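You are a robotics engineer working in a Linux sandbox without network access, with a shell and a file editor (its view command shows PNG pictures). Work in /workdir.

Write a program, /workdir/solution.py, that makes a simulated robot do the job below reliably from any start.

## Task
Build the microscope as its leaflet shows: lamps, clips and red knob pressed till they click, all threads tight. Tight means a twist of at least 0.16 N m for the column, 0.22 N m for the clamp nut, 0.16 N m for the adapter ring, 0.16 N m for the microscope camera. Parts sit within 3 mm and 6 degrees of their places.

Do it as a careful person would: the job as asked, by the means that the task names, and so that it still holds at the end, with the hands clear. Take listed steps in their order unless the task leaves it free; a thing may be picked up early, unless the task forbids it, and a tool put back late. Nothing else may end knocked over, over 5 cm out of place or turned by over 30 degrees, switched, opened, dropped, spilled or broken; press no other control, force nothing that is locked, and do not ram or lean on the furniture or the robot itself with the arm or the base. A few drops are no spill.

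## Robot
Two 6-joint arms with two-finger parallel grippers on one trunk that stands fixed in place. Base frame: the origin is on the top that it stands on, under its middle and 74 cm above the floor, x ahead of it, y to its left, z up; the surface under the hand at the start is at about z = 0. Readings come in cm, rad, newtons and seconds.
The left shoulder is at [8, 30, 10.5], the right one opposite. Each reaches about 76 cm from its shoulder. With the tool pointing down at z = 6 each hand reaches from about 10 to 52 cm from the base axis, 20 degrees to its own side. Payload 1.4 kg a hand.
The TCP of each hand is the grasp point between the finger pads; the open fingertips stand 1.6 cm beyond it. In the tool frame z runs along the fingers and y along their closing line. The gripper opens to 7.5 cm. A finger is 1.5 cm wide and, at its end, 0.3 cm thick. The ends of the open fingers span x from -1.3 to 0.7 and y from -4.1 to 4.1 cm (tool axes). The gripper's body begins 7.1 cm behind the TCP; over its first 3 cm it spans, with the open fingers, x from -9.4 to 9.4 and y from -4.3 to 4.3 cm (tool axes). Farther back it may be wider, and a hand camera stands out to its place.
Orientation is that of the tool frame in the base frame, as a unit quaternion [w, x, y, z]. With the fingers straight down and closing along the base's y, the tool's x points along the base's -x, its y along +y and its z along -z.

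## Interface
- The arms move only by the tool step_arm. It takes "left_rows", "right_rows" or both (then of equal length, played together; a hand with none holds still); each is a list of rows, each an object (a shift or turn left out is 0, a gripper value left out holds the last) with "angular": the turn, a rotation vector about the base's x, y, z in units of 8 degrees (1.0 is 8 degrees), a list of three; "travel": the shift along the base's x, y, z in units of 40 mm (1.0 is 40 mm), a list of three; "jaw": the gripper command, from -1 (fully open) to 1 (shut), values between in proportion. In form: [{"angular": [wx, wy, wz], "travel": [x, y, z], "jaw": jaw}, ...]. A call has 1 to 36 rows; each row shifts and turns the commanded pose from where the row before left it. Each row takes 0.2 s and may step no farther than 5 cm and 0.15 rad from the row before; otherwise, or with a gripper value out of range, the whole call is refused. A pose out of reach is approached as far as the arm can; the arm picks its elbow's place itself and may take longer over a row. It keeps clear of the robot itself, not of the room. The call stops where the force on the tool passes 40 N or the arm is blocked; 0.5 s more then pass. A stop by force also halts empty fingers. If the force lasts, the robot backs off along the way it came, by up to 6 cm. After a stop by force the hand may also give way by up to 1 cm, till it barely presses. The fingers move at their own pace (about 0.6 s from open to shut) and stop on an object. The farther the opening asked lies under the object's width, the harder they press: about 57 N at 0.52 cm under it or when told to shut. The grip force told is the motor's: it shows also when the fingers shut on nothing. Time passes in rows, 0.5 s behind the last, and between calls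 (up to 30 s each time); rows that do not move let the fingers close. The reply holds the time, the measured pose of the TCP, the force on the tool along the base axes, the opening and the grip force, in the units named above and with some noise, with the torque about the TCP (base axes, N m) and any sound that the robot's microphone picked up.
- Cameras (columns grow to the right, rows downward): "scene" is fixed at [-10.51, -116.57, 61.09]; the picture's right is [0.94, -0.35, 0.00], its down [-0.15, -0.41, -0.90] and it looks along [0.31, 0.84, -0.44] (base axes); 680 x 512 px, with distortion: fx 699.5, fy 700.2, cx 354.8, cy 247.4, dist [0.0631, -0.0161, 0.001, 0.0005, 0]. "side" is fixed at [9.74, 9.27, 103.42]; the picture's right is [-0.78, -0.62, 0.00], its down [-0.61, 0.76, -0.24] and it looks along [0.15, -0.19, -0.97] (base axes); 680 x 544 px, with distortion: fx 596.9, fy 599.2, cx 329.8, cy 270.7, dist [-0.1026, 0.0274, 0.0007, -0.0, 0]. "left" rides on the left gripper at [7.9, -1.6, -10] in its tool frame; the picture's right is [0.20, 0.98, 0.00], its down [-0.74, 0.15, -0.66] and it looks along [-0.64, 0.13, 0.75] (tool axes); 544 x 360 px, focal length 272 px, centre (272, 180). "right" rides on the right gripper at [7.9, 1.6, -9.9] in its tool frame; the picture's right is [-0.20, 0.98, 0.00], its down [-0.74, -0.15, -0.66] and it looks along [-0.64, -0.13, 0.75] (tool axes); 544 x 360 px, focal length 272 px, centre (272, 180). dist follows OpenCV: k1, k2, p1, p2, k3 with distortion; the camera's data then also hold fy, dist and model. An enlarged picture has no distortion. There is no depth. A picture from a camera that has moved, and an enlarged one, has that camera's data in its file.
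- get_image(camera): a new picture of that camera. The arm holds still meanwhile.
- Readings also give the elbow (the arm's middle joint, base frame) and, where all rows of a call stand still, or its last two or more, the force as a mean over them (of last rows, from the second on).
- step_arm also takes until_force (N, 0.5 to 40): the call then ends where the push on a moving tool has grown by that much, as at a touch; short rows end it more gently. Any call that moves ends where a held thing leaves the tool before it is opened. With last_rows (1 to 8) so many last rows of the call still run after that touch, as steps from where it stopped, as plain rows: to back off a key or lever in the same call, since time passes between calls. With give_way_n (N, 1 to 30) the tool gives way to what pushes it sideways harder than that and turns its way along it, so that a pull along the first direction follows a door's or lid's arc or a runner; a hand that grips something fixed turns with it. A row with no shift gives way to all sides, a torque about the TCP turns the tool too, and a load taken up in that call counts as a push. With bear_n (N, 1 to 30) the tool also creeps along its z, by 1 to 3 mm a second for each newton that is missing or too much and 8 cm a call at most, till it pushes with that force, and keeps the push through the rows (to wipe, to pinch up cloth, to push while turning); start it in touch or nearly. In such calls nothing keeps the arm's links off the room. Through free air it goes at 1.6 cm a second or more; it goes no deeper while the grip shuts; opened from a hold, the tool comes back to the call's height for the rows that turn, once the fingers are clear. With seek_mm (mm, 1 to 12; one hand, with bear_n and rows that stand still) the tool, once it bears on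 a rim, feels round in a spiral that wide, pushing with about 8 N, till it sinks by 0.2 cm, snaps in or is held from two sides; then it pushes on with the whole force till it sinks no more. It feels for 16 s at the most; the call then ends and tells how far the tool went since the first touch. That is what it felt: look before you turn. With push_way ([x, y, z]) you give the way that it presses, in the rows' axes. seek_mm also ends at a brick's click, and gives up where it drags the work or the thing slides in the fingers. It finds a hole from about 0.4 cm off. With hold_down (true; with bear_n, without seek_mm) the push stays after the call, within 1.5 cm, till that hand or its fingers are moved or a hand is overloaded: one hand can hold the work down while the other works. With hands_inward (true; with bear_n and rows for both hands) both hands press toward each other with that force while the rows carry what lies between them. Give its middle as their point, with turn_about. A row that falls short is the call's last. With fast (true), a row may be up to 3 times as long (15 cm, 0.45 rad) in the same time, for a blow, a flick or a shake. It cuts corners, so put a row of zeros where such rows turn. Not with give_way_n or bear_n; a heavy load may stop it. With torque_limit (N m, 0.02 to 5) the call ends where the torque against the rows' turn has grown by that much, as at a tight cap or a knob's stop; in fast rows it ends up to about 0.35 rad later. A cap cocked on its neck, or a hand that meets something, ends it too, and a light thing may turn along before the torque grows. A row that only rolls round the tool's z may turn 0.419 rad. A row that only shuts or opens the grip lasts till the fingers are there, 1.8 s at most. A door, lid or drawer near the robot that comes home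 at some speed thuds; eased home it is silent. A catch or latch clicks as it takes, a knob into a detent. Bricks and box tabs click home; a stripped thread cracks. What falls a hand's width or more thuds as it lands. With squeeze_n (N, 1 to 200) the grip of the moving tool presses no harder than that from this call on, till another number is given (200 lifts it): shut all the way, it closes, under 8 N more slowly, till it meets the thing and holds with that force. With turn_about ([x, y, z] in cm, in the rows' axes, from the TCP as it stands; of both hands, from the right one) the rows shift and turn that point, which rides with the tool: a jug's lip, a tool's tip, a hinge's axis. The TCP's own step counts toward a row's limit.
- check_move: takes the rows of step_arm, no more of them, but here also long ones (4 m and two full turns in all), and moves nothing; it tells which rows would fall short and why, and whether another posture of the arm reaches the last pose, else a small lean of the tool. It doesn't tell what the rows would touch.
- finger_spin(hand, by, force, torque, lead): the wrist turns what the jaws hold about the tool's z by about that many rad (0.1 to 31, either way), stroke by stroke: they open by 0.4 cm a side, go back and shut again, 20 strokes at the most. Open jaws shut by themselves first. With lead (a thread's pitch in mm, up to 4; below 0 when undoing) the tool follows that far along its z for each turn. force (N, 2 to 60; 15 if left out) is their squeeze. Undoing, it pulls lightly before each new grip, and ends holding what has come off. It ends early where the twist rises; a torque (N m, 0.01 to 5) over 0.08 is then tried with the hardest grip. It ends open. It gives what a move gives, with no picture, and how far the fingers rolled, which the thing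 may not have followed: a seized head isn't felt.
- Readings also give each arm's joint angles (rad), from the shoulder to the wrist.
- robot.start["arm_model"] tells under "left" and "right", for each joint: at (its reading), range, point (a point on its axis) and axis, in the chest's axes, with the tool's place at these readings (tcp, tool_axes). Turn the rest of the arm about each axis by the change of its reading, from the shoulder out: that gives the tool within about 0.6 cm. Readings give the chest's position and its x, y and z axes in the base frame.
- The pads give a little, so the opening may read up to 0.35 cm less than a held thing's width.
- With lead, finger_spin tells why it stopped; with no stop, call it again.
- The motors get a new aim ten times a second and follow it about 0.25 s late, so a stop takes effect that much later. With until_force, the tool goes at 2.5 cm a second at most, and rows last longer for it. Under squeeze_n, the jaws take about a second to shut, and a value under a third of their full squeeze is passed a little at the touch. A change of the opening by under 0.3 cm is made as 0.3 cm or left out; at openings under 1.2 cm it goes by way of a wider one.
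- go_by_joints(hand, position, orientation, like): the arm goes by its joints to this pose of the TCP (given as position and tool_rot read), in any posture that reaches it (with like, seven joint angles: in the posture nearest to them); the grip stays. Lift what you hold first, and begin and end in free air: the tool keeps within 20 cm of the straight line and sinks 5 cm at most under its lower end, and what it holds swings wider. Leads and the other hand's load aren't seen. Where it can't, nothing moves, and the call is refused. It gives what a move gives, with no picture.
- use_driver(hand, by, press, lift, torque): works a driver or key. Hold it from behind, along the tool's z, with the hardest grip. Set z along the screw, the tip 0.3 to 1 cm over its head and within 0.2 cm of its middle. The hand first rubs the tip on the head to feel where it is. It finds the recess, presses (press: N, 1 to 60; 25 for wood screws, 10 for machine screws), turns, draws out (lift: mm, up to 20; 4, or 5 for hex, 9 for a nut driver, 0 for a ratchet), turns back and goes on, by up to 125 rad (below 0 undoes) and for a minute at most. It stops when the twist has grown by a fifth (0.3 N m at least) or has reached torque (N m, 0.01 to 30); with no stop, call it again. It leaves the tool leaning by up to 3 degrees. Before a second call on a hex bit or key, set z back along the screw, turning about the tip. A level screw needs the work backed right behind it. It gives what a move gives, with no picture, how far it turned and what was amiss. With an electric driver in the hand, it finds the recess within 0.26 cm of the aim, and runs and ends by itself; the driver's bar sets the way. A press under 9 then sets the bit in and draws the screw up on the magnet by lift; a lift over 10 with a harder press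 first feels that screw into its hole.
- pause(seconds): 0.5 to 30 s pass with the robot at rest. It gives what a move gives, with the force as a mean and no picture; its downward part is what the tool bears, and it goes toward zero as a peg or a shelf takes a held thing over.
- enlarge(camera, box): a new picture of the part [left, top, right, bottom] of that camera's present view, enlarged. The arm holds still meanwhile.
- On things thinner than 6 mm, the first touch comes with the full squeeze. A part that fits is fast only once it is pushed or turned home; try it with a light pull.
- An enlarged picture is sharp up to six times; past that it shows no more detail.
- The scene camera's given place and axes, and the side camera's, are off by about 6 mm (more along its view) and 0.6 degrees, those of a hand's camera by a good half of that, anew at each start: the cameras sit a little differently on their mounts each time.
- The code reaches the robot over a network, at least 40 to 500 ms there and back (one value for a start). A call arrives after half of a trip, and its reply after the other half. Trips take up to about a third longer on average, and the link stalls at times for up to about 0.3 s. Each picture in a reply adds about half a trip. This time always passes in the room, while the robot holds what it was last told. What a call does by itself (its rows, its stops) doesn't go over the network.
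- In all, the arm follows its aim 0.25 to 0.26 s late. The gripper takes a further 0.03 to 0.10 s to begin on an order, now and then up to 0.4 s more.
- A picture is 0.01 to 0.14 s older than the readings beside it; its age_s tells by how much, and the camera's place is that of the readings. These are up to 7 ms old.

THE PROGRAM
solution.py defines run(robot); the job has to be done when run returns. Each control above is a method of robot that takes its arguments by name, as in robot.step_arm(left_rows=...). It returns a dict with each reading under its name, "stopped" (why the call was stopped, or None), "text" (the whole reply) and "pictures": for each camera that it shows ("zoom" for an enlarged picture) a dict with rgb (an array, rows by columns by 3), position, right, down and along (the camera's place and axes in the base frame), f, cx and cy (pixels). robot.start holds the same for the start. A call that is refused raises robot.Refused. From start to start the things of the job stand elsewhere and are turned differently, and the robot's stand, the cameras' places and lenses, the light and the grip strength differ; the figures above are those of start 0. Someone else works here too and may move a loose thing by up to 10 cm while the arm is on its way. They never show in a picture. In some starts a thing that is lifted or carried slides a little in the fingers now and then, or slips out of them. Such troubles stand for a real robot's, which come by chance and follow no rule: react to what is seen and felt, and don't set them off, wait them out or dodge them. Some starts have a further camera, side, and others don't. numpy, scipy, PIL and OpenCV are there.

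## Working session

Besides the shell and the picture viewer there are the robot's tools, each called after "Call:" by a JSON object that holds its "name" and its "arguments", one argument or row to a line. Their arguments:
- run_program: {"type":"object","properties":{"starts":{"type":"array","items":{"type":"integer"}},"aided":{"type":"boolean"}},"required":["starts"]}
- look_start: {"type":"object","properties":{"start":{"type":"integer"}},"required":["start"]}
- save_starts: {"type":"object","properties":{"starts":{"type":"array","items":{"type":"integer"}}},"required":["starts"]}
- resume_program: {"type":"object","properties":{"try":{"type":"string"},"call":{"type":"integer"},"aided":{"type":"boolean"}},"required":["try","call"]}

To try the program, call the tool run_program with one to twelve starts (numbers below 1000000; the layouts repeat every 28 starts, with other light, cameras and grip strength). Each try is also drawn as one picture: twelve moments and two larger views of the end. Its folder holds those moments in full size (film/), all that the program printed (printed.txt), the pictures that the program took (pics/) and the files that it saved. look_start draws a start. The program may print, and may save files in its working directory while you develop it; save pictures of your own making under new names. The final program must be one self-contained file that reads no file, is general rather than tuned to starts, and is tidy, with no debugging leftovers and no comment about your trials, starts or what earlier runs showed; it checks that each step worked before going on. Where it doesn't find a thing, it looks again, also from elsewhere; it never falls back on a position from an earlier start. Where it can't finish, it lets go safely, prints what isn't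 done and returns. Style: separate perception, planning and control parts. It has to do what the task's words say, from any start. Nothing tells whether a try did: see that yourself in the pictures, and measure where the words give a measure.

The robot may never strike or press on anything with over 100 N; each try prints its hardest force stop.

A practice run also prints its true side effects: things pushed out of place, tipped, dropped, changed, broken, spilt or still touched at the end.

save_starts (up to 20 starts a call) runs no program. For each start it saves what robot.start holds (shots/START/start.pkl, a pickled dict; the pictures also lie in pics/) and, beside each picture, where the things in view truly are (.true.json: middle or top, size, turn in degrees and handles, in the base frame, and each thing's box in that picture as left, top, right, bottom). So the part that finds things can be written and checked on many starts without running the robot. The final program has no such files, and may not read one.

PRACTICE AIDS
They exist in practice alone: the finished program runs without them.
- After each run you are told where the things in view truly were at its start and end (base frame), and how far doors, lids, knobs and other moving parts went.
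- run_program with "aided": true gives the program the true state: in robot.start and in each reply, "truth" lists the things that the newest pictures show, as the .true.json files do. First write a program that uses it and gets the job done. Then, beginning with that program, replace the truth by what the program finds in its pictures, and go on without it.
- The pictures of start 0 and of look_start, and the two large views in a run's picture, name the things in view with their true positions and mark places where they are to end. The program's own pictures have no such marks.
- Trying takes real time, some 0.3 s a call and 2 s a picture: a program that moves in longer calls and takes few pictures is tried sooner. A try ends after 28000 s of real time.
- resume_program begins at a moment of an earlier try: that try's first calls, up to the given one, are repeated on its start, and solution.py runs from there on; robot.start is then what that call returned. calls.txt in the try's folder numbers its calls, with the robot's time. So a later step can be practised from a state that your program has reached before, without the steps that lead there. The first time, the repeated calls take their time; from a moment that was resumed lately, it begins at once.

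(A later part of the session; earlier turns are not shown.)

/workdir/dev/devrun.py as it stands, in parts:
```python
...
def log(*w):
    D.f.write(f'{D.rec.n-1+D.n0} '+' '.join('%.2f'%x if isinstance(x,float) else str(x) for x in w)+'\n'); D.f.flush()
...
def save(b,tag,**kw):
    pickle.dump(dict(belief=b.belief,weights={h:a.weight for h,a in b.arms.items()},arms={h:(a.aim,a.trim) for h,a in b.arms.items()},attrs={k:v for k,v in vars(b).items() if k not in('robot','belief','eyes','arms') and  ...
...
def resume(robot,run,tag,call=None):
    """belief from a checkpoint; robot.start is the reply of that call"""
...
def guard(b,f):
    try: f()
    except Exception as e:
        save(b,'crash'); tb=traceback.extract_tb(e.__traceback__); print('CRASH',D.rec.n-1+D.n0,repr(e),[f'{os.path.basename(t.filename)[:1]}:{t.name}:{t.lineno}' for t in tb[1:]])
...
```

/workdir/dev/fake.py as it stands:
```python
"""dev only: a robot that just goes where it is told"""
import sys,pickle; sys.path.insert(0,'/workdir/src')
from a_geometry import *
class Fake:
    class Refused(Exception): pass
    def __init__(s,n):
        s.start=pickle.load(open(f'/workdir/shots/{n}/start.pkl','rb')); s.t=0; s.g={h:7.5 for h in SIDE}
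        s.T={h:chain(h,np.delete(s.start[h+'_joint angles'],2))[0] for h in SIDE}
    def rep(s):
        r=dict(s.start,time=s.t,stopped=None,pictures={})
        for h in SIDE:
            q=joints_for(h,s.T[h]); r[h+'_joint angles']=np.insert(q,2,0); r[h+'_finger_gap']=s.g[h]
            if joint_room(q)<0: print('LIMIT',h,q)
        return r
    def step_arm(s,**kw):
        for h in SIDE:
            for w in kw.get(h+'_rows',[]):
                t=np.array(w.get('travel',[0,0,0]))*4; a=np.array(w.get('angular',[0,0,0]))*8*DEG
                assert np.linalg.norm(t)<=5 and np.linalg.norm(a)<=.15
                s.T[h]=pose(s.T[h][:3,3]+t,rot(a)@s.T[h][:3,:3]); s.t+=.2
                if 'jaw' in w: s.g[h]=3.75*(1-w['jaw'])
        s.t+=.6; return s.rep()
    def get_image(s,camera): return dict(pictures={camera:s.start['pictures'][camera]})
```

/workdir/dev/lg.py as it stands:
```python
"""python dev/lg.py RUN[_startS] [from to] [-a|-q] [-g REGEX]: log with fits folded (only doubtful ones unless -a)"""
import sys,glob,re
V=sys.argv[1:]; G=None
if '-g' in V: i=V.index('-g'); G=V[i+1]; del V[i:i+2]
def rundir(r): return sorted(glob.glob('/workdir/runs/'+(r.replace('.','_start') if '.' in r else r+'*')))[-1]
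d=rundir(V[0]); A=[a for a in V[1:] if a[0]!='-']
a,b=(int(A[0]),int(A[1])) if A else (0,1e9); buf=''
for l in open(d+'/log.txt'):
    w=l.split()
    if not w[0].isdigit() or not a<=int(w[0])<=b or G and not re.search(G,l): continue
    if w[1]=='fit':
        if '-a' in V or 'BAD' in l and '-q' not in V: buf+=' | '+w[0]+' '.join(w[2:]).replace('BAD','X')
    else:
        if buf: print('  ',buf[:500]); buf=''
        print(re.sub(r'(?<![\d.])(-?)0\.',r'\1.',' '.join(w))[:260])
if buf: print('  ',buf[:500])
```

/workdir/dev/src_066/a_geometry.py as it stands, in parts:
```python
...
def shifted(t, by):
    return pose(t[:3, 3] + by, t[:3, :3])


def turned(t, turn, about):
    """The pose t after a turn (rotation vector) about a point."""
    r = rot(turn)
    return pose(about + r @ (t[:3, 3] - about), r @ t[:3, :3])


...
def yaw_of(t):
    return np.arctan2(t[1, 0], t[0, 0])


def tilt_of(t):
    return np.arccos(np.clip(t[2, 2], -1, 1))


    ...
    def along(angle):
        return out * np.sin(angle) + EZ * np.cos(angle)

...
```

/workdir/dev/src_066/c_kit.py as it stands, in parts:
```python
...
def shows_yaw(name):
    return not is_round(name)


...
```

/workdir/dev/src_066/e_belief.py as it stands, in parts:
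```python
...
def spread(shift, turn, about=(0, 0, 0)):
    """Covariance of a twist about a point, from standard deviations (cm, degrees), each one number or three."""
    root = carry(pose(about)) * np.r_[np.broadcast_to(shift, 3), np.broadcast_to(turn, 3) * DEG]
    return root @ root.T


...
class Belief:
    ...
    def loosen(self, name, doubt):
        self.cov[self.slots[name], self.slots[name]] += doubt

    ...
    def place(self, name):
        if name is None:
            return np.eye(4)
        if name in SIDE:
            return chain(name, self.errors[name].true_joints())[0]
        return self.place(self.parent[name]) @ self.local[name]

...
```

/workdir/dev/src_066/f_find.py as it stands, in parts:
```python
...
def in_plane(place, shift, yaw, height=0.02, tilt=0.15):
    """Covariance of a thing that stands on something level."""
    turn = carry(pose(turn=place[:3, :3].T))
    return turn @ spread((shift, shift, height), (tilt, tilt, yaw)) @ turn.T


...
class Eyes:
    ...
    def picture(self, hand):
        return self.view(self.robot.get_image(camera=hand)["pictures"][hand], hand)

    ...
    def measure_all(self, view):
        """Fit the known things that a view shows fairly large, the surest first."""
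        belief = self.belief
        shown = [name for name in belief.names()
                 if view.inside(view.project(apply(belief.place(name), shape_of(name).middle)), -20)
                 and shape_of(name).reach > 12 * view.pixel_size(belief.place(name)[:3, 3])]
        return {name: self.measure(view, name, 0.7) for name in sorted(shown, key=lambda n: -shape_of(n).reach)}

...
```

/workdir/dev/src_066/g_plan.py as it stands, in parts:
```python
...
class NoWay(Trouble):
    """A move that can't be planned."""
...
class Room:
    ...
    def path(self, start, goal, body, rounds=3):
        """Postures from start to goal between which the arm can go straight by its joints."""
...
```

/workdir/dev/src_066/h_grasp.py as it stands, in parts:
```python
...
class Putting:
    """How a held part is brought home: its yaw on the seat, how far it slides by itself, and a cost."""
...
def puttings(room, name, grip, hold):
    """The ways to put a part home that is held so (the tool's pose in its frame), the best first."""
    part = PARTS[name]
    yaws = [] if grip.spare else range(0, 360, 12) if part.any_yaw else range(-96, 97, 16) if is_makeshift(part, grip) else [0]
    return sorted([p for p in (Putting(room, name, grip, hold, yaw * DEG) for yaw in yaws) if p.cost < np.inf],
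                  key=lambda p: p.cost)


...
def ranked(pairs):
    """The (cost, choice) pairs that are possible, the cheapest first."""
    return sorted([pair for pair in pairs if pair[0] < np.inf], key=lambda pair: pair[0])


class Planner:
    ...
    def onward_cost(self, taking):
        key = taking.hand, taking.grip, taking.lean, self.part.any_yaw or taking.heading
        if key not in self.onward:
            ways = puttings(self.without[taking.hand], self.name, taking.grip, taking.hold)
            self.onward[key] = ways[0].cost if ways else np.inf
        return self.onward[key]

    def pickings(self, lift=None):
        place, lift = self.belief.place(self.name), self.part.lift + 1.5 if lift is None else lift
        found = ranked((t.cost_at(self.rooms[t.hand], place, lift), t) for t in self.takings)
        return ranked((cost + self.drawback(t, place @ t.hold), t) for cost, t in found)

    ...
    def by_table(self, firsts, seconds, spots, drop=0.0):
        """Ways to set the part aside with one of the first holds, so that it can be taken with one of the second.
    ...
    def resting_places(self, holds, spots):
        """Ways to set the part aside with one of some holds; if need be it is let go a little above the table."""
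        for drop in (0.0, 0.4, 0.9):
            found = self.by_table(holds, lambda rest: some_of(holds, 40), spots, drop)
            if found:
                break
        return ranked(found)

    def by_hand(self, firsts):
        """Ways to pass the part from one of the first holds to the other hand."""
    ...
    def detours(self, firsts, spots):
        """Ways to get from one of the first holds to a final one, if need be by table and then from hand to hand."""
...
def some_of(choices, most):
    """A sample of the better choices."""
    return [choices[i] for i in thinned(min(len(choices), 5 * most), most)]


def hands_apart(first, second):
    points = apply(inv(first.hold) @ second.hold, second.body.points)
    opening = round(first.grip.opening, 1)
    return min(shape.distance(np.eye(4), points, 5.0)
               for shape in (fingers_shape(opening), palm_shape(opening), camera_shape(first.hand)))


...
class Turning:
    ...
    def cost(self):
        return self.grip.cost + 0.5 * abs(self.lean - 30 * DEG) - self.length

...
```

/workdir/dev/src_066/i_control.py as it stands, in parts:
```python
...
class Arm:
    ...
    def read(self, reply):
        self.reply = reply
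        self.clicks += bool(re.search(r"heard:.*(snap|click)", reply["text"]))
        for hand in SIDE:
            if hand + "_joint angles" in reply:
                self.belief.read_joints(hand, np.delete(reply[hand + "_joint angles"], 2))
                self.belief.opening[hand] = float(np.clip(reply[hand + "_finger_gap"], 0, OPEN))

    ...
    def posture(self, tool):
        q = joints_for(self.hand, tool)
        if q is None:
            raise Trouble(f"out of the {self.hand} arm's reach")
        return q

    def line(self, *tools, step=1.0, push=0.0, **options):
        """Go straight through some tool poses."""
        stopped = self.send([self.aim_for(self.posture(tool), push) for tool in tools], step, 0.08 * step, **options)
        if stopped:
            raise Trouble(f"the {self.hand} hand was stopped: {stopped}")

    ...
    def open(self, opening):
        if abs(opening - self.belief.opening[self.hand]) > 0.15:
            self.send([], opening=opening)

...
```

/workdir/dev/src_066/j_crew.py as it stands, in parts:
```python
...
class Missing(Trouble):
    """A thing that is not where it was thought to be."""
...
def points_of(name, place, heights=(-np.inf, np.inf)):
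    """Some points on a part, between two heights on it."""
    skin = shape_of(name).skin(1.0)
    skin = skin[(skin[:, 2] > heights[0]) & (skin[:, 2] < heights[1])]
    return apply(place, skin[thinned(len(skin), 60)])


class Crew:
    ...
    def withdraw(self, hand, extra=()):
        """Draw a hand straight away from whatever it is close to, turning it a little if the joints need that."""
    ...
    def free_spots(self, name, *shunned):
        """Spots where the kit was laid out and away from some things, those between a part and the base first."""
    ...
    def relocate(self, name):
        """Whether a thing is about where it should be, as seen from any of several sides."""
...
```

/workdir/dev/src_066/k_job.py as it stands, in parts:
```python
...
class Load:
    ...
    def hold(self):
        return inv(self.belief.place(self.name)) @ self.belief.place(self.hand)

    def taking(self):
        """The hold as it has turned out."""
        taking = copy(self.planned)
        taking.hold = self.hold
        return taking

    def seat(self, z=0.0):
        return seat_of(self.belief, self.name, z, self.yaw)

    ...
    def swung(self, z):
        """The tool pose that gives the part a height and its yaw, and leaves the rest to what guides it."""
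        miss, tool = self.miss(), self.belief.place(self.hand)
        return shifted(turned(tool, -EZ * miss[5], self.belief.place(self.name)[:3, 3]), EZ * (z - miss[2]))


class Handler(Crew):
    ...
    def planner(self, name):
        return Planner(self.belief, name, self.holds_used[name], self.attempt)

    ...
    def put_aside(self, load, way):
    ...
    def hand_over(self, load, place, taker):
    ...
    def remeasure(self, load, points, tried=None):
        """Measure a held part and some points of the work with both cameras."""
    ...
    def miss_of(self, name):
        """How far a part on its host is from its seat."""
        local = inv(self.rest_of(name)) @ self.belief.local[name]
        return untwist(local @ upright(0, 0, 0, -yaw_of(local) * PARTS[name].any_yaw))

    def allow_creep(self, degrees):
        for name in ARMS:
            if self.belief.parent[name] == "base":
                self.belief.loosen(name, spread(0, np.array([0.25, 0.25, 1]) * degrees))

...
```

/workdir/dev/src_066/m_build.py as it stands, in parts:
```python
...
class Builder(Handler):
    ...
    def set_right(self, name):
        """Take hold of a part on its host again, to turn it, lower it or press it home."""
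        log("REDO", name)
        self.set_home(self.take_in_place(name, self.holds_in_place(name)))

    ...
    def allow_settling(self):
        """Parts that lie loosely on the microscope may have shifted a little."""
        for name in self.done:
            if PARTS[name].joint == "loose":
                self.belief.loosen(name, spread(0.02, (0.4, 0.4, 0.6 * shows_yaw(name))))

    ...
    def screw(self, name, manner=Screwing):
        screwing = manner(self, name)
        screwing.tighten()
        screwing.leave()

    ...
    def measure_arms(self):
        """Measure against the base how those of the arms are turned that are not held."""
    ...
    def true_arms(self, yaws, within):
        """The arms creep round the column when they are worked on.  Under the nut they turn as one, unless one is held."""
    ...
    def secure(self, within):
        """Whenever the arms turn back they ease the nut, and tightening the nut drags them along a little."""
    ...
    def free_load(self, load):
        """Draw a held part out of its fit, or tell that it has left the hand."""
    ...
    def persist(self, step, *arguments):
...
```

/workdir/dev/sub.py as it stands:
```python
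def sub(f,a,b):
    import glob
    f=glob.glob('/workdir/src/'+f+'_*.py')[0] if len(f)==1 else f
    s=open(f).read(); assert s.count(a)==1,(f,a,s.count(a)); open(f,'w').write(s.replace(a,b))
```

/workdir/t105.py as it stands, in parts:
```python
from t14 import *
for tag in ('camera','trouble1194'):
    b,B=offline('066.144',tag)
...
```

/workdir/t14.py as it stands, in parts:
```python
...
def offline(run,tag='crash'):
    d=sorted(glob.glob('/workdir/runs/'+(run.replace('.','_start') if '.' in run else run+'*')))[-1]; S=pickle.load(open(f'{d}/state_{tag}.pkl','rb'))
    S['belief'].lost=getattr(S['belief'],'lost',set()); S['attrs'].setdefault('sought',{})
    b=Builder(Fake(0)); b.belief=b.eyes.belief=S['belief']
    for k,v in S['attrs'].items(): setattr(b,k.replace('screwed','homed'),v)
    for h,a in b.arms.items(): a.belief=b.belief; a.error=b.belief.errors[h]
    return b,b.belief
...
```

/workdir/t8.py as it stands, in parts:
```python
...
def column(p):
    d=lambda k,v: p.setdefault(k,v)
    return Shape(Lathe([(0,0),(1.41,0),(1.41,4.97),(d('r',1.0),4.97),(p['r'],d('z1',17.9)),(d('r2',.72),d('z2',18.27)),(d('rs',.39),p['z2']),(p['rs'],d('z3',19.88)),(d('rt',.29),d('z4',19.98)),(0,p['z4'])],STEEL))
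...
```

```bash
cd /workdir && python - <<'E'
import sys; sys.path.insert(0,'dev')
from sub import sub
# re-hover
sub('k','''            belief.loosen(name, in_plane(belief.place(name), 0.15, 4 * shows_yaw(name)))
        self.eyes.measure_all(self.eyes.picture(arm.hand))
''','''            belief.loosen(name, in_plane(belief.place(name), 0.15, 4 * shows_yaw(name)))
        expected = inv(arm.tool) @ belief.place(name) @ taking.hold
        self.eyes.measure_all(self.eyes.picture(arm.hand))
''')
sub('k','''            raise Missing(name)
        arm.line(shifted(belief.place(name) @ taking.hold, 0.5 * back))
''','''            raise Missing(name)
        tool = belief.place(name) @ taking.hold
        if taking.grip.is_brace and gap(arm.tool @ expected, tool)[0] > 1.0:
            log("HOVER AGAIN", gap(arm.tool @ expected, tool)[0])
            self.withdraw(arm.hand)
            self.go(arm.hand, arm.posture(shifted(tool, back)), [tool])
        arm.line(shifted(tool, 0.5 * back))
''')
sub('h','''    is_brace = True
''','''    slack, is_brace = 2.4, True
''')
sub('h','''    leans, slack = np.array([83, 88]) * DEG, 2.4
''','''    leans = np.array([83, 88]) * DEG
''')
# arc
sub('k','''    def swung(self, z):
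        """The tool pose that gives the part a height and its yaw, and leaves the rest to what guides it."""
        miss, tool = self.miss(), self.belief.place(self.hand)
        return shifted(turned(tool, -EZ * miss[5], self.belief.place(self.name)[:3, 3]), EZ * (z - miss[2]))
''','''    def swung(self, z, share=1.0):
        """The tool pose that gives the part a height and a share of the turn to its yaw; the rest is left to what guides it."""
        miss, tool = self.miss(), self.belief.place(self.hand)
        return shifted(turned(tool, -EZ * share * miss[5], self.belief.place(self.name)[:3, 3]), EZ * (z - miss[2]))
''')
sub('k','''        self.remeasure(load, points_of(name, load.seat()))
        load.pin(self.clamped)
        return load
''','''        self.remeasure(load, points_of(name, load.seat()))
        load.pin(self.clamped)
        if load.is_on_column and abs(load.miss()[5]) > 16 * DEG:
            shares = np.linspace(0, 1, 1 + int(abs(load.miss()[5]) / (6 * DEG)))[1:]
            self.arms[load.hand].line(*[load.swung(load.miss()[2], share) for share in shares], step=0.7)
            self.allow_creep(3)
            self.remeasure(load, points_of(name, load.seat()))
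        return load
''')
# bracket
sub('m','''        self.allow_settling()
        if self.belief.parent[name] != PARTS[name].host:
''','''        self.allow_settling()
        if self.belief.parent[name] != PARTS[name].host:
            if name == "nut" and self.load is None:
                self.mind_bracket()
''')
sub('m','''    def clamp(self, name):
        self.screw(name, Clamping)
''','''    def mind_bracket(self):
        """Until it is clamped the screen bracket hangs aslant, and may work its way round the column."""
        name = "screen bracket"
        for attempt in range(3):
            self.belief.loosen(name, spread(0.05, (1.5, 3, 4), (2, 0, 0)))
            if not self.relocate(name):
                raise Missing(name)
            log("BRACKET", self.miss_of(name) * SHOW)
            if abs(self.miss_of(name)[5]) < (14 + 6 * attempt) * DEG:
                return
            self.set_right(name)

    def clamp(self, name):
        self.mind_bracket()
        self.screw(name, Clamping)
''')
sub('m','''        return (off < 0.25 and abs(miss[5]) < askew and tilt < 5 * DEG + tilt_of(part.sag)
''','''        return (off < 0.25 and abs(miss[5]) < askew + tilt_of(part.sag) and tilt < 5 * DEG + tilt_of(part.sag)
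''')
# drop fallback
sub('h','''    """How a held part is brought home: its yaw on the seat, how far it slides by itself, and a cost."""

    def __init__(self, room, name, grip, hold, yaw):
        part, self.yaw, self.cost = PARTS[name], yaw, np.inf
''','''    """How a held part is brought home: its yaw on the seat, how far it slides by itself, and a cost.

    A loose part may be let go higher than usual by some drop."""

    def __init__(self, room, name, grip, hold, yaw, drop):
        part, self.yaw, self.cost = PARTS[name], yaw, np.inf
        slide = part.slide + min(drop, 0.6 * (part.depth - part.slide)) * (part.joint == "loose")
''')
sub('h','''if part.slide > 1 else (part.depth, part.slide)
''','''if part.slide > 1 else (part.depth, slide)
''')
sub('h','''            if here < (0.5 if height > part.slide > 1 or self.slide <= part.slide else 0.03):
                break
            self.slide, clear = height, min(clear, here)
        if self.slide <= part.slide:
''','''            if here < (0.5 if part.slide > 1 and height > slide or self.slide <= slide else 0.03):
                break
            self.slide, clear = height, min(clear, here)
        if self.slide <= slide:
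''')
sub('h','''def puttings(room, name, grip, hold):''','''def puttings(room, name, grip, hold, drop=0.0):''')
sub('h','''(Putting(room, name, grip, hold, yaw * DEG) for yaw in yaws)''','''(Putting(room, name, grip, hold, yaw * DEG, drop) for yaw in yaws)''')
sub('h','''        return [(cost, t) for cost, t in finals if t.hand != first.hand and hands_apart(first, t) > 2.4]
''','''        gaps = [(cost, t, hands_apart(first, t)) for cost, t in finals if t.hand != first.hand]
        return [(cost + 1.5 * max(0, 2.9 - apart), t) for cost, t, apart in gaps if apart > 2.4]
''')
sub('h','''    def by_hand(self, firsts):
        """Ways to pass the part from one of the first holds to the other hand."""
        finals, found = self.finals(12), []
        partners = {first: self.partners(first, finals) for _, first in firsts}
''','''    def by_hand(self, firsts, seconds):
        """Ways to pass the part from one of the first holds to the other hand, in one of the second."""
        partners, found = {first: self.partners(first, seconds) for _, first in firsts}, []
''')
sub('h','''        found = self.by_table(firsts, lambda rest: self.finals(90, rest), spots) + self.by_hand(firsts)
''','''        found = (self.by_table(firsts, lambda rest: self.finals(90, rest), spots)
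                 + self.by_hand(firsts, self.finals(12 if len(firsts) > 1 else 40)))
''')
sub('h','''        return ranked(found)


class Detour:''','''        return ranked(found)

    def riddances(self, hold, spots):
        """Ways to get rid of the part: onto the table, or else to the other hand in a hold that can set it down."""
        rests = self.rests()
        takers = ranked((t.grip.cost + abs(t.lean - 20 * DEG), t) for t in self.takings
                        if t.hand != hold.hand and any(map(t.is_above_table, rests)))
        return self.resting_places([(0.0, hold)], spots) or ranked(self.by_hand([(0.0, hold)], some_of(takers, 80)))


class Detour:''')
sub('k','''            ways = puttings(planner.without[load.hand], name, load.grip, load.hold)
            if ways:
                return ways[0]
            spots = self.free_spots(name)
            for _, way in (planner.detours([(0.0, load.taking())], spots) or planner.detours([(0.0, load.planned)], spots)
                           or planner.resting_places([(0.0, load.planned)], spots))[:1]:
                log("DETOUR", way.place[:3, 3], yaw_of(way.place) / DEG, way.taker and way.taker.lean / DEG)
                if way.taker:
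                    self.hand_over(load, way.place, way.taker)
                else:
                    self.put_aside(load, way)
''','''            for drop in (0.0, 0.5) if planner.onward_cost(load.planned) < np.inf or self.attempt else (0.0,):
                ways = puttings(planner.without[load.hand], name, load.grip, load.hold, drop)
                if ways:
                    return ways[0]
            spots = self.free_spots(name)
            for _, way in (planner.detours([(0.0, load.taking())], spots) or planner.detours([(0.0, load.planned)], spots)
                           or planner.riddances(load.planned, spots))[:1]:
                self.make_detour(load, way)
''')
sub('k','''    def fetch(self, name):
''','''    def make_detour(self, load, way):
        log("DETOUR", way.place[:3, 3], yaw_of(way.place) / DEG, way.taker and way.taker.lean / DEG)
        if way.taker:
            self.hand_over(load, way.place, way.taker)
        else:
            self.put_aside(load, way)

    def fetch(self, name):
''')
sub('m','''        load = self.load
        if load is not None and self.free_load(load) and self.load is not None:
            ways = self.planner(load.name).resting_places([(0.0, load.taking())], self.free_spots(load.name, *shunned))
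            if not ways:
                raise NoWay(f"no place to set the {load.name} down")
            self.put_aside(load, ways[0][1])
''','''        for _ in range(3):
            load = self.load
            if load is None or not self.free_load(load) or self.load is None:
                return
            for _, way in self.planner(load.name).riddances(load.taking(), self.free_spots(load.name, *shunned))[:1]:
                self.make_detour(load, way)
        if self.load is not None:
            raise NoWay(f"no place to set the {self.load.name} down")
''')
E
cat > t106.py <<'E'
from t14 import *
b,B=offline('066.144','trouble1194'); l=b.load; p=b.planner('monitor')
print(p.onward_cost(l.planned))
for d in (0,0.5): print([(w.cost,w.slide) for w in puttings(p.without['left'],'monitor',l.grip,l.hold,d)])
t=time.time(); r=p.riddances(l.planned,b.free_spots('monitor')); print(len(r),time.time()-t,[('%.2f'%c,w.taker.grip.at,w.taker.grip.tip,round(w.taker.lean/DEG),w.place[:3,3]) for c,w in r[:3]])
b,B=offline('066.144','camera'); p=b.planner('monitor')
t0=time.time()
d=p.detours(p.pickings(),b.free_spots('monitor'))
for c,w in d[:4]: print('%.2f'%c,w.first.hand,w.first.grip.at,w.first.grip.tip,round(w.first.lean/DEG),w.taker and (w.taker.hand,w.taker.grip.at,w.taker.grip.tip,round(w.taker.lean/DEG),'%.2f'%p.onward_cost(w.taker),hands_apart(w.first,w.taker)))
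print(time.time()-t0)
E
python t106.py
```

```text
inf
[]
[(np.float64(0.5576290355531872), 0.5)]
26 3.73565936088562 [('1.95', (2, 0), 5.4, 21, array([19.25, -0.58,  8.48])), ('1.99', (2, 0), 5.4, 21, array([23.69,  2.54, 10.27])), ('2.01', (2, 0), 5.4, 21, array([17.6 , -0.38,  8.67]))]
2.91 right (2, 0) 3.5 21 ('left', (-4.3, 0), 4.5, 84, '0.23', np.float64(3.1634413769419263))
2.98 right (2, 0) 4.5 21 ('left', (-4.3, 0), 4.5, 84, '0.23', np.float64(3.6113513758152793))
3.02 right (2, 0) 4.5 21 ('left', (-4.3, 0), 4.5, 84, '0.23', np.float64(3.6113513758152793))
3.03 right (2, 0) 5.4 14 ('left', (-4.3, 0), 4.5, 84, '0.23', np.float64(2.9111456969190135))
9.16639757156372
```

```bash
cd /workdir && python - <<'E'
import sys; sys.path.insert(0,'dev')
from sub import sub
sub('k','''            for drop in (0.0, 0.5) if planner.onward_cost(load.planned) < np.inf or self.attempt else (0.0,):
                ways = puttings(planner.without[load.hand], name, load.grip, load.hold, drop)
                if ways:
                    return ways[0]
            spots = self.free_spots(name)
            for _, way in (planner.detours([(0.0, load.taking())], spots) or planner.detours([(0.0, load.planned)], spots)
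                           or planner.riddances(load.planned, spots))[:1]:
                self.make_detour(load, way)
''','''            room, spots = planner.without[load.hand], self.free_spots(name)
            ways = puttings(room, name, load.grip, load.hold)
            detours = [] if ways else planner.detours([(0.0, load.taking())], spots)
            if not detours:
                ways = ways or puttings(room, name, load.grip, load.hold, 0.5)
                if ways:
                    return ways[0]
            for _, way in (detours or planner.detours([(0.0, load.planned)], spots) or planner.riddances(load.planned, spots))[:1]:
                self.make_detour(load, way)
''')
E
time python dev/smoke.py 13 2>&1 | tail -5
cat > solution.py <<'E'
import sys; sys.path.insert(0,'/workdir/dev')
from devrun import *
def run(robot):
    robot,b,B,S=resume(robot,'066.137','washer')
    def f():
        for name in ('nut',):
            b.persist(b.install,name); b.done.append(name); save(b,name)
        b.measure_arms()
    guard(b,f)
E
grep -n "SAVED washer" runs/066_start137/log.txt runs/066_start147/log.txt; grep -n "SAVED camera" runs/066_start144/log.txt
```

```text
  573 s  The lens is home.
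  716 s  The adapter is home.
  980 s  The camera is home.
 1095 s  The monitor is home.
13 OK 19 calls 538 cpu 172 rss 127 ['D:monitot']
runs/066_start137/log.txt:1037:594 SAVED washer wall 1479 cpu 187
runs/066_start147/log.txt:1277:688 SAVED washer wall 1536 cpu 217
2196:1167 SAVED camera wall 3987 cpu 309
real	2m57.451s
user	2m53.060s
sys	0m0.261s
```

Call:
{"name": "resume_program", "arguments": {
  "try": "066_start137",
  "call": 594
}}

```text
start 137: the program ran to its end; ended at 1727 s after 253 calls; force stops 0; side effects: none; picture: runs/067_start137/film.png
truly, at the start (base frame, cm): microscope base middle [28.9, -17.2, 2.0], turned -94.0 degrees; stage plate middle [30.6, -48.1, 1.8], turned -90.0 degrees; collar middle [18.9, 6.8, 0.6], turned -93.0 degrees; lamp bracket middle [29.1, -1.7, 1.0], turned -92.0 degrees; ring light middle [45.1, -29.8, 1.1], turned -84.0 degrees; spacer tube middle [17.0, -3.5, 2.3], turned -86.0 degrees; focus arm middle [29.6, -30.8, 2.0], turned -91.0 degrees; screen bracket middle [44.4, 3.5, 0.9], turned -111.0 degrees; brass washer middle [32.1, -39.9, 1.7], turned -90.0 degrees; zoom lens middle [36.0, 13.8, 4.8], turned -89.0 degrees; small monitor middle [46.0, -49.0, 4.4], turned -90.0 degrees; stage clip middle [38.9, -48.5, 1.9], turned -90.0 degrees; spot lamp middle [38.4, -38.8, 4.4], turned -90.0 degrees; stage clip middle [39.0, -53.0, 1.9], turned -90.0 degrees; spot lamp middle [38.4, -43.5, 4.4], turned -90.0 degrees; dimmer knob middle [28.9, 9.5, 0.9], turned -75.0 degrees
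truly, at the end (base frame, cm): microscope base middle [28.8, -17.3, 2.0], turned -94.0 degrees; stage plate middle [26.3, -17.0, 2.3], turned 64.0 degrees; collar middle [36.3, -17.9, 8.2], turned -150.0 degrees; lamp bracket middle [30.5, -17.8, 9.8], turned -90.0 degrees; ring light middle [26.3, -17.8, 10.2], turned -48.0 degrees; spacer tube middle [36.3, -17.9, 13.0], turned -140.0 degrees; focus arm middle [31.2, -19.8, 17.3], turned -69.0 degrees; screen bracket middle [35.9, -24.7, 20.1], turned -93.0 degrees; brass washer middle [36.4, -17.9, 21.0], turned -6.0 degrees; zoom lens middle [36.0, 13.8, 4.8], turned -89.0 degrees; small monitor middle [45.9, -49.0, 4.4], turned -90.0 degrees; stage clip middle [29.0, -15.1, 3.1], turned -94.0 degrees; spot lamp middle [32.3, -11.7, 5.6], turned -95.0 degrees; stage clip middle [28.7, -19.5, 3.1], turned -95.0 degrees; spot lamp middle [31.4, -23.3, 5.6], turned -95.0 degrees; dimmer knob middle [19.9, -22.4, 3.2], turned 130.0 degrees
CRASH 847 Missing('the focus arm is not where it should be') ['s:f:8', 'm:measure_arms:165']
```

```bash
cd /workdir; python dev/lg.py 067.137 | grep -v '^[0-9]* turn' | cut -c1-220 | head -90
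```

```text
    | 596r column 14 0.86/0.2 X | 596r screen bracket 300 0.24/1.0 X | 596r focus arm 178 0.33/1.8 X | 596r washer 51 0.65/0.5 X | 597r focus arm 260 0.30/1.9 X | 597r lamp bracket 34 0.00/0.0 X | 597r spacer 43 0.00/0.0
598 BRACKET [ .06 -.01 -.11 5.51 -2.37 -51.27]
598 REDO screen bracket
600 TAKE screen bracket right 21.00 144.00 .25 (0, 0)
    | 601r column 17 0.94/0.2 X | 601r washer 67 0.64/0.8 X | 602r base 21 0.90/0.6 X | 602r column 19 0.89/0.1 X | 604r base 21 1.00/0.7 X | 604r washer 80 0.50/0.6 X | 604r column 24 1.00/0.3 X
607 at grasp [-.03 .01 .11 .06 .04 -.17]
608 width 3.16 3.40
    | 609r screen bracket 300 0.55/1.4 X | 609r washer 85 0.32/0.7 X | 610r washer 84 0.33/0.7 X | 610r screen bracket 300 0.52/1.0 X | 610r screen bracket 300 0.53/1.5 X
610 remeasured right 0 [ -.03 .03 .21 2.83 5.16 -51.56]
    | 612l focus arm 143 0.51/1.6 X | 612l monitor 16 0.56/1.1 X | 612l spacer 43 0.49/0.5 X | 613l washer 46 0.00/0.0 X
613 remeasured left [ .01 .07 .16 2.35 5.32 -54.28]
    | 615r focus arm 277 0.17/1.1 X | 615r spacer 22 0.14/0.4 X | 615r nut 20 0.89/0.2 X | 616r focus arm 279 0.16/1.1 X | 616r lamp bracket 34 0.02/0.0 X | 616r spacer 23 0.09/0.3 X
616 remeasured right 1 [-.08 .07 .18 -.12 4.82 -.7 ]
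    | 618l focus arm 198 0.43/1.2 X | 618l washer 12 0.75/0.4 X
619 remeasured left [-.05 .02 .2 -.33 4.96 -.45]
620 lowered .00 [-.12 -. .1 .06 1.11 .02] [-.2 -.2 .1]
    | 621l washer 77 0.05/1.2 X | 622r focus arm 273 0.13/0.9 X | 622r lamp bracket 38 0.01/0.3 X | 622r spacer 34 0.18/0.6 X | 622r washer 91 0.44/0.9 X
622 squaring [-.06 -.02 .11 -.27 1.15 -.06]
625 let go [-.06 -.02 .11 -.27 1.15 -.06]
    | 627r focus arm 243 0.12/1.1 X | 627r lamp bracket 13 0.15/0.2 X | 627r spacer 16 0.38/0.4 X | 627r column 24 0.73/0.4 X
627 END screen bracket [-.01 .02 -.08 1.05 .36 -.07]
    | 629r column 15 0.67/0.7 X | 629r focus arm 201 0.18/1.1 X | 629r spacer 12 0.17/0.4 X | 630r base 15 0.27/0.5 X | 630r focus arm 273 0.29/0.7 X | 630r lamp bracket 65 0.24/1.0 X | 630r spacer 41 0.10/0.6 X
630 BRACKET [-.07 .04 -.07 1.22 .35 -.03]
633 TAKE nut right 42.00 24.00 .50 (0, 0)
638 at grasp [-.04 .02 -.1 .35 -.18 .07]
639 width 3.47 3.60
641 in hand True [-.16 -.06 -.04 -.1 .55 .33] force [2.5 7.3 1. ]
644 remeasured right 1 [-.08 .3 2.39 -.21 .07 . ]
    | 647l screen bracket 25 0.40/0.2 X
647 remeasured left [-.02 .28 2.32 -.3 .01 -.06]
650 aligned [-.04 .06 1.5 -.5 .33 -.08]
651 lowered .65 [ .02 .03 .8 .11 -.07 -.17] [1.1 1.1 6. ]
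654 let go [ .02 .03 .8 .11 -.07 -.17]
    | 655l column 20 0.85/0.3 X
656 END nut [-.01 .04 .73 -.11 .07 -. ]
    | 658r focus arm 166 0.19/0.5 X | 658r spacer 12 0.00/0.0 X | 659r focus arm 253 0.31/1.1 X | 659r lamp bracket 30 0.01/0.4 X | 659r spacer 38 0.00/0.0 X
659 BRACKET [-.08 .04 -.04 1.34 .56 .65]
661 TAKE screen bracket right -28.00 .00 -1.10 (13.5, .88)
    | 662r collar 26 0.04/0.6 X | 663r collar 18 0.00/0.0 X | 665r collar 14 0.00/0.0 X
666 at grasp [-.06 -.05 -.04 -.14 -.36 .16]
667 width 1.71 1.76
669 remeasured right 1 [-.11 .15 .28 1.14 7.45 .3 ]
    | 671l focus arm 300 0.29/1.9 X | 672l focus arm 300 0.50/2.7 X | 672l column 24 0.55/0.6 X
672 remeasured left [-.17 -.03 .28 1.57 7.36 1. ]
    | 675l focus arm 300 0.40/1.5 X | 675l washer 167 0.35/0.2 X
676 squaring [-.04 .02 .1 -.23 .23 -.1 ]
676 TURN nut left 63.00 84.00 .50
    | 679l washer 56 0.70/1.1 X
    | 689l focus arm 23 0.91/0.5 X
    | 698l column 32 0.59/0.8 X
    | 707l column 26 0.31/0.1 X
    | 710l column 40 0.47/0.8 X | 710l nut 300 0.27/2.2 X
    | 713l column 18 0.72/0.6 X
    | 716l column 18 0.67/0.4 X
    | 728l focus arm 110 0.58/1.4 X
    | 731l focus arm 135 0.48/0.8 X
    | 734l column 20 0.35/0.4 X
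    | 755l focus arm 202 0.59/2.8 X
    | 783l focus arm 207 0.34/1.2 X
    | 789l focus arm 206 0.43/1.7 X
    | 795l focus arm 167 0.31/1.0 X
    | 798l focus arm 81 0.27/1.2 X
    | 801l focus arm 158 0.58/2.0 X
    | 804l focus arm 179 0.47/3.5 X
813 barred [-.02 .17 .03 -.29 -.04 -.14] 2.19
839 SAVED nut wall 1618 cpu 43
    | 841l focus arm 223 0.29/1.9 X | 841l collar 17 1.00/0.4 X | 841l spacer 12 0.98/0.4 X | 841l washer 32 0.59/0.3 X | 841l lamp 2 19 1.00/0.4 X | 843r focus arm 213 0.31/1.2 X | 843r column 23 1.00/0.2 X | 843r lamp 
843 ARMS [3.48 2.03 1.52] [.23 2.24 .37]
    | 845l focus arm 217 0.43/3.4 X | 845l spacer 24 0.62/0.3 X | 845l column 24 0.75/0.2 X | 845l lamp 1 83 0.58/0.4 X | 845l clip 1 24 0.88/0.5 X | 845l clip 2 37 0.49/0.6 X | 847r focus arm 285 0.23/1.3 X | 847r lamp 
847 ARMS [3.61 2.03 1.47] [.2 2.24 .32]
847 SAVED crash wall 1630 cpu 46
```

```bash
cd /workdir; python - <<'E'
import sys; sys.path.insert(0,'dev')
from sub import sub
sub('m','''            if not self.relocate(name):
                raise Missing(name)
            log("BRACKET", self.miss_of(name) * SHOW)
''','''            for arm in ARMS if attempt else [name]:
                if not self.relocate(arm):
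                    raise Missing(arm)
            log("BRACKET", self.miss_of(name) * SHOW)
''')
sub('m','''        """Until it is clamped the screen bracket hangs aslant, and may work its way round the column."""
''','''        """Until it is clamped the screen bracket hangs aslant, and may work its way round the column.

        Swinging it back drags the other arms along."""
''')
sub('m','''        if "camera" in self.homed:
            self.secure(''','''        if name == "nut":
            self.true_arms(self.measure_arms(), 6 * DEG)
        if "camera" in self.homed:
            self.secure(''')
E
grep -h "ARMS" runs/066_start1*/log.txt | awk '{print}' | head -0; for f in runs/066_start1*/log.txt; do grep -m1 ARMS $f; done; ls -la runs/067_start137/ | head; head -3 runs/067_start137/calls.txt; tail -2 runs/067_start137/calls.txt
```

```text
1057 ARMS [ 0.15 -0.81 -2.85] [0.23 0.24 0.43]
1072 ARMS [0.2  0.89 3.29] [0.22 0.17 0.5 ]
1051 ARMS [ 0.49 -0.16  1.67] [0.22 0.2  0.63]
1062 ARMS [-0.42 -0.32 -1.43] [0.22 0.25 0.7 ]
1065 ARMS [-2.78 -1.29 -1.79] [0.22 0.19 0.39]
1160 ARMS [-0.55 -1.64 -1.92] [0.23 0.22 0.39]
1047 ARMS [-1.89 -2.1  -0.1 ] [0.2  0.18 0.55]
1071 ARMS [ 1.59 -0.77 -1.81] [0.21 0.22 0.68]
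1056 ARMS [-1.27 -2.34  1.58] [0.21 0.2  0.45]
1049 ARMS [-1.4  -3.52 -1.92] [0.22 0.22 0.45]
total 3428
drwxr-xr-x   5 agent agent    4096 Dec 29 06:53 .
drwxr-xr-x 155 agent agent    4096 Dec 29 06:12 ..
-rw-r--r--   1 agent agent   17907 Jan  1  1970 calls.txt
drwxr-xr-x   2 agent agent    4096 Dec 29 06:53 film
-rw-r--r--   1 agent agent 1472996 Jan  1  1970 film.png
drwxr-xr-x   2 agent agent    4096 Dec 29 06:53 im
-rw-r--r--   1 agent agent   18485 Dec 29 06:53 log.txt
-rw-r--r--   1 agent agent       3 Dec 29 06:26 n0
drwxr-xr-x   2 agent agent   12288 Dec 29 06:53 pics
1 1.8 s step_arm
2 4.8 s step_arm
3 9.1 s step_arm
846 1725.9 s step_arm
847 1726.3 s get_image
```

```bash
cd /workdir && cat dev/build.py dev/smoke.py && python dev/build.py && wc -l solution.py && sed -n 1,50p solution.py && grep -n -i "SHOW\b\|log(\|checkpoint\|open(\"\|pickle\|trial\|earlier run\|debug\|TODO" solution.py | grep -v "np.log" | head; python -m pyflakes solution.py 2>&1 | head; awk 'length>135' solution.py | wc -l
```

```text
"""python dev/build.py [OUT]: join src/*.py into one file without the logging"""
import ast,glob,re,sys
out=[]
for f in sorted(glob.glob('/workdir/src/[a-z]_*.py')):
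    s=open(f).read(); L=s.split('\n'); drop=set()
    for n in ast.walk(ast.parse(s)):
        kill=(isinstance(n,ast.Expr) and isinstance(n.value,ast.Call) and getattr(n.value.func,'id','') in('log','checkpoint')
              or isinstance(n,ast.FunctionDef) and n.name in('log','checkpoint')
              or isinstance(n,ast.Assign) and getattr(n.targets[0],'id','')=='SHOW'
              or isinstance(n,ast.ImportFrom) and re.match('[a-z]_',n.module))
        if kill: drop|=set(range(n.lineno-1,n.end_lineno))
    out.append('\n'.join(l for i,l in enumerate(L) if i not in drop).strip('\n'))
head=open('/workdir/src/HEAD.txt').read().strip('\n')
s=re.sub(r'\n{4,}','\n\n\n',head+'\n\n'+'\n\n\n'.join(out)+'\n')
s=s.replace('def __init__(self, robot, belief=None):','def __init__(self, robot):').replace('super().__init__(robot, belief)','super().__init__(robot)').replace('belief or Belief()','Belief()')
ast.parse(s); assert 'SHOW' not in s and not re.search(r'(?<![.\w])log\(',s)
open(sys.argv[1] if len(sys.argv)>1 else '/workdir/solution.py','w').write(s); print(len(s.split('\n')),'lines')
"""python dev/smoke.py LAYOUT... [-v]: the whole job on a kinematic robot without eyes"""
import sys,time,traceback,resource; sys.path[:0]=['/workdir','/workdir/dev','/workdir/src']
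from t3 import world
from fake import Fake
import m_build; from m_build import *
np.set_printoptions(suppress=True,precision=2,linewidth=200)
V='-v' in sys.argv
class Rob(Fake):
    n=0; width={}
    def rep(s):
        r=dict(s.start,time=s.t,stopped=None,pictures={},text='heard: snap')
        for h in SIDE:
            q=joints_for(h,s.T[h]); r[h+'_joint angles']=np.insert(q,2,0); r[h+'_finger_gap']=s.g[h] or s.width.get(h,0)
        s.n+=1; return r
class F: sound=True; count=100; share=1
class Vw:
    def __init__(s,h): s.hand=h
def run(n):
    rob=Rob(n); b=Builder(rob); B=b.belief; W=world(n); out=[]
    def log(*w):
        l=' '.join('%.1f'%x if isinstance(x,float) else str(x) for x in w)
        if V and w[0] not in('remeasured','aligned','lowered','at grasp','in hand','width','let go'): print(rob.n,l,flush=True)
        if w[0] in('TROUBLE','DETOUR'): out.append(l[:60] if w[0]=='TROUBLE' else 'D:'+b.load.name[:6]+('h' if w[-1] else 't'))
    for m in list(sys.modules.values()):
        if '/src/' in (getattr(m,'__file__','') or ''): m.log=log
    E=b.eyes; E.picture=lambda h:Vw(h); E.close_up=lambda h,*a:Vw(h); E.measure_fingers=lambda v:0; E.measure_all=lambda v:{}
    def measure(v,name,least=0):
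        E.seen.add(B.root(name)); B.cov[B.slots[name],B.slots[name]]*=0.01; return F
    E.measure=measure
    def search(v,name,*a):
        if rob.n<8: return False
        B.put(name,W.local[name],spread(.1,1)); return True
    E.search=search
    so=b.shut_on
    def shut_on(name,t,sq): rob.width[t.hand]=t.grip.width-.1; so(name,t,sq)
    b.shut_on=shut_on
    ot=Screwing.__dict__.get('_turn') or Screwing.turn; Screwing._turn=ot
    def turn(s,end,sq):
        rob.width[s.arm.hand]=s.turning.grip.width-.1; Arm.twist=lambda a,p:0.5 if s.height<0 and (not s.on_lens or b.busy) else .03
        r=ot(s,end,sq); B.local[s.name][2,3]=max(B.local[s.name][2,3]-.2,PARTS[s.name].seat[2,3]-.06); return r
    Screwing.turn=turn
    sec=b.secure
    def secure(w):
        for k,y in zip(ARMS,(-6,-9,-9.5) if 'camera' not in b.done else (2,2,2)): B.local[k]=PARTS[k].seat@upright(0,0,0,y*DEG)
        sd=b.swing
        def swing(name,yaw=0):
            sd(name,yaw)
            if 'camera' in b.done:
                for k in ARMS: B.local[k]=PARTS[k].seat
        b.swing=swing; sec(w); b.swing=sd
    b.secure=secure
    t0=time.process_time()
    try: b.build(); end='OK'
    except Trouble as e: end='FAIL '+str(e)
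    except Exception: end='CRASH '+traceback.format_exc()[-900:]
    print(n,end,len(b.done),'calls',rob.n,'cpu %d'%(time.process_time()-t0),'rss %d'%(resource.getrusage(0).ru_maxrss/1e3),out[:12],flush=True)
for n in [int(a) for a in sys.argv[1:] if a.isdigit()]: run(n)
3576 lines
3575 solution.py
"""Builds the microscope kit with two arms and the cameras on their hands.

Perception fits models of the parts to the edges in the pictures and keeps the places of all things, together with the
errors of the arms' readings, in one Kalman filter.  Planning picks holds, viewpoints and free paths from that belief.
Control leads the soft arms along them.  The job puts the parts home in the leaflet's order, checks each by sight,
sound or twist, and looks and tries again where a step has not come off."""

import re
from contextlib import suppress
from copy import copy
from functools import lru_cache
from itertools import cycle, product

import cv2
import numpy as np
from scipy.spatial import ConvexHull, cKDTree
from scipy.spatial.transform import Rotation

# =====================================================================================
# Geometry.  Lengths in cm, angles in rad; a pose is a 4 x 4 matrix.
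# =====================================================================================

EX, EY, EZ = np.eye(3)
DEG = np.pi / 180


def unit(v):
    v = np.asarray(v, float)
    return v / (np.linalg.norm(v, axis=-1, keepdims=True) + 1e-12)


def rot(v):
    """Rotation matrix of a rotation vector."""
    return cv2.Rodrigues(np.asarray(v, float).reshape(3, 1))[0]


def rotvec(m):
    return Rotation.from_matrix(m[:3, :3]).as_rotvec()


def pose(position=(0, 0, 0), turn=None):
    t = np.eye(4)
    t[:3, 3] = position
    if turn is not None:
        t[:3, :3] = turn
    return t


def upright(x, y, z=0.0, yaw=0.0):
    return pose((x, y, z), rot(EZ * yaw))
691:    """The edges of a shape that should show in a view, with the colour step expected at each."""
1281:        """The places where a view may show a thing, as (likeness, fit), the likeliest first."""
python3.13: No module named pyflakes
1
```

```bash
cd /workdir && cat > dev/unused.py <<'E'
import ast,re,collections
s=open('solution.py').read(); T=ast.parse(s)
words=collections.Counter(re.findall(r'[A-Za-z_]\w*',s))
for n in ast.walk(T):
    if isinstance(n,(ast.FunctionDef,ast.ClassDef)) and words[n.name]<2 and n.name!='run' and not n.name.startswith('__'): print('unused def',n.name)
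    if isinstance(n,ast.FunctionDef):
        st={x.id for x in ast.walk(n) if isinstance(x,ast.Name) and isinstance(x.ctx,ast.Store)}|{a.arg for a in n.args.args}
        ld={x.id for x in ast.walk(n) if isinstance(x,ast.Name) and isinstance(x.ctx,ast.Load)}
        u=st-ld-{'_','self'}
        if u: print('unused local',n.name,u)
    if isinstance(n,ast.Attribute) and isinstance(n.ctx,ast.Store) and words[n.attr]<2: print('unused attr',n.attr)
for n in T.body:
    if isinstance(n,ast.Assign):
        for x in ast.walk(n):
            if isinstance(x,ast.Name) and isinstance(x.ctx,ast.Store) and words[x.id]<2: print('unused global',x.id)
import builtins
defined=set(dir(builtins))|{x.id for x in ast.walk(T) if isinstance(x,ast.Name) and isinstance(x.ctx,ast.Store)}|{x.name for x in ast.walk(T) if isinstance(x,(ast.FunctionDef,ast.ClassDef,ast.ExceptHandler))}|{a.arg for a in ast.walk(T) if isinstance(a,ast.arg)}|{(a.asname or a.name) for a in ast.walk(T) if isinstance(a,ast.alias)}
print('undefined',{x.id for x in ast.walk(T) if isinstance(x,ast.Name)}-defined)
E
python dev/unused.py; awk 'length>132{print NR": "$0}' solution.py; (python dev/smoke.py 8 2>&1 | tail -1) & (python dev/smoke.py 22 2>&1 | tail -1); wait
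```

```text
unused local pick_up {'seen'}
unused local prepare {'taking'}
undefined set()
563:         if all(down @ side < 0.9 for side in sides) and (corners @ np.transpose(rocked)).max(0).min() > 0.995 * (corners @ down).max():
1527:             yield np.clip(RANDOM.normal(middle, wide * np.array([0.2, 0.3, 0.3, 0.3, 0.25, 0.3])), JOINT_LOW + 0.12, JOINT_HIGH - 0.12)
2156:             if any(arms_apart(belief, {"left": ring, "right": q}, dict(left=OPEN, right=t.grip.width)) > 3.5 for _, _, ring in rings)]
2222:         return self.reply[self.hand + "_ft_torque"][2] + np.cross(self.tool[:3, 3] - about, self.reply[self.hand + "_ft_force"])[2] / 100
3012:         arm.line(shifted(load.tool(-0.4), 0.2 * out), shifted(touching, 0.8 * out - 0.3 * EZ), step=0.7, opening=load.grip.width + 2.4)
8 OK 19 calls 565 cpu 148 rss 130 ['D:screent', 'D:nutt', 'D:monitot']
22 OK 19 calls 542 cpu 152 rss 130 ['D:monitot']
```

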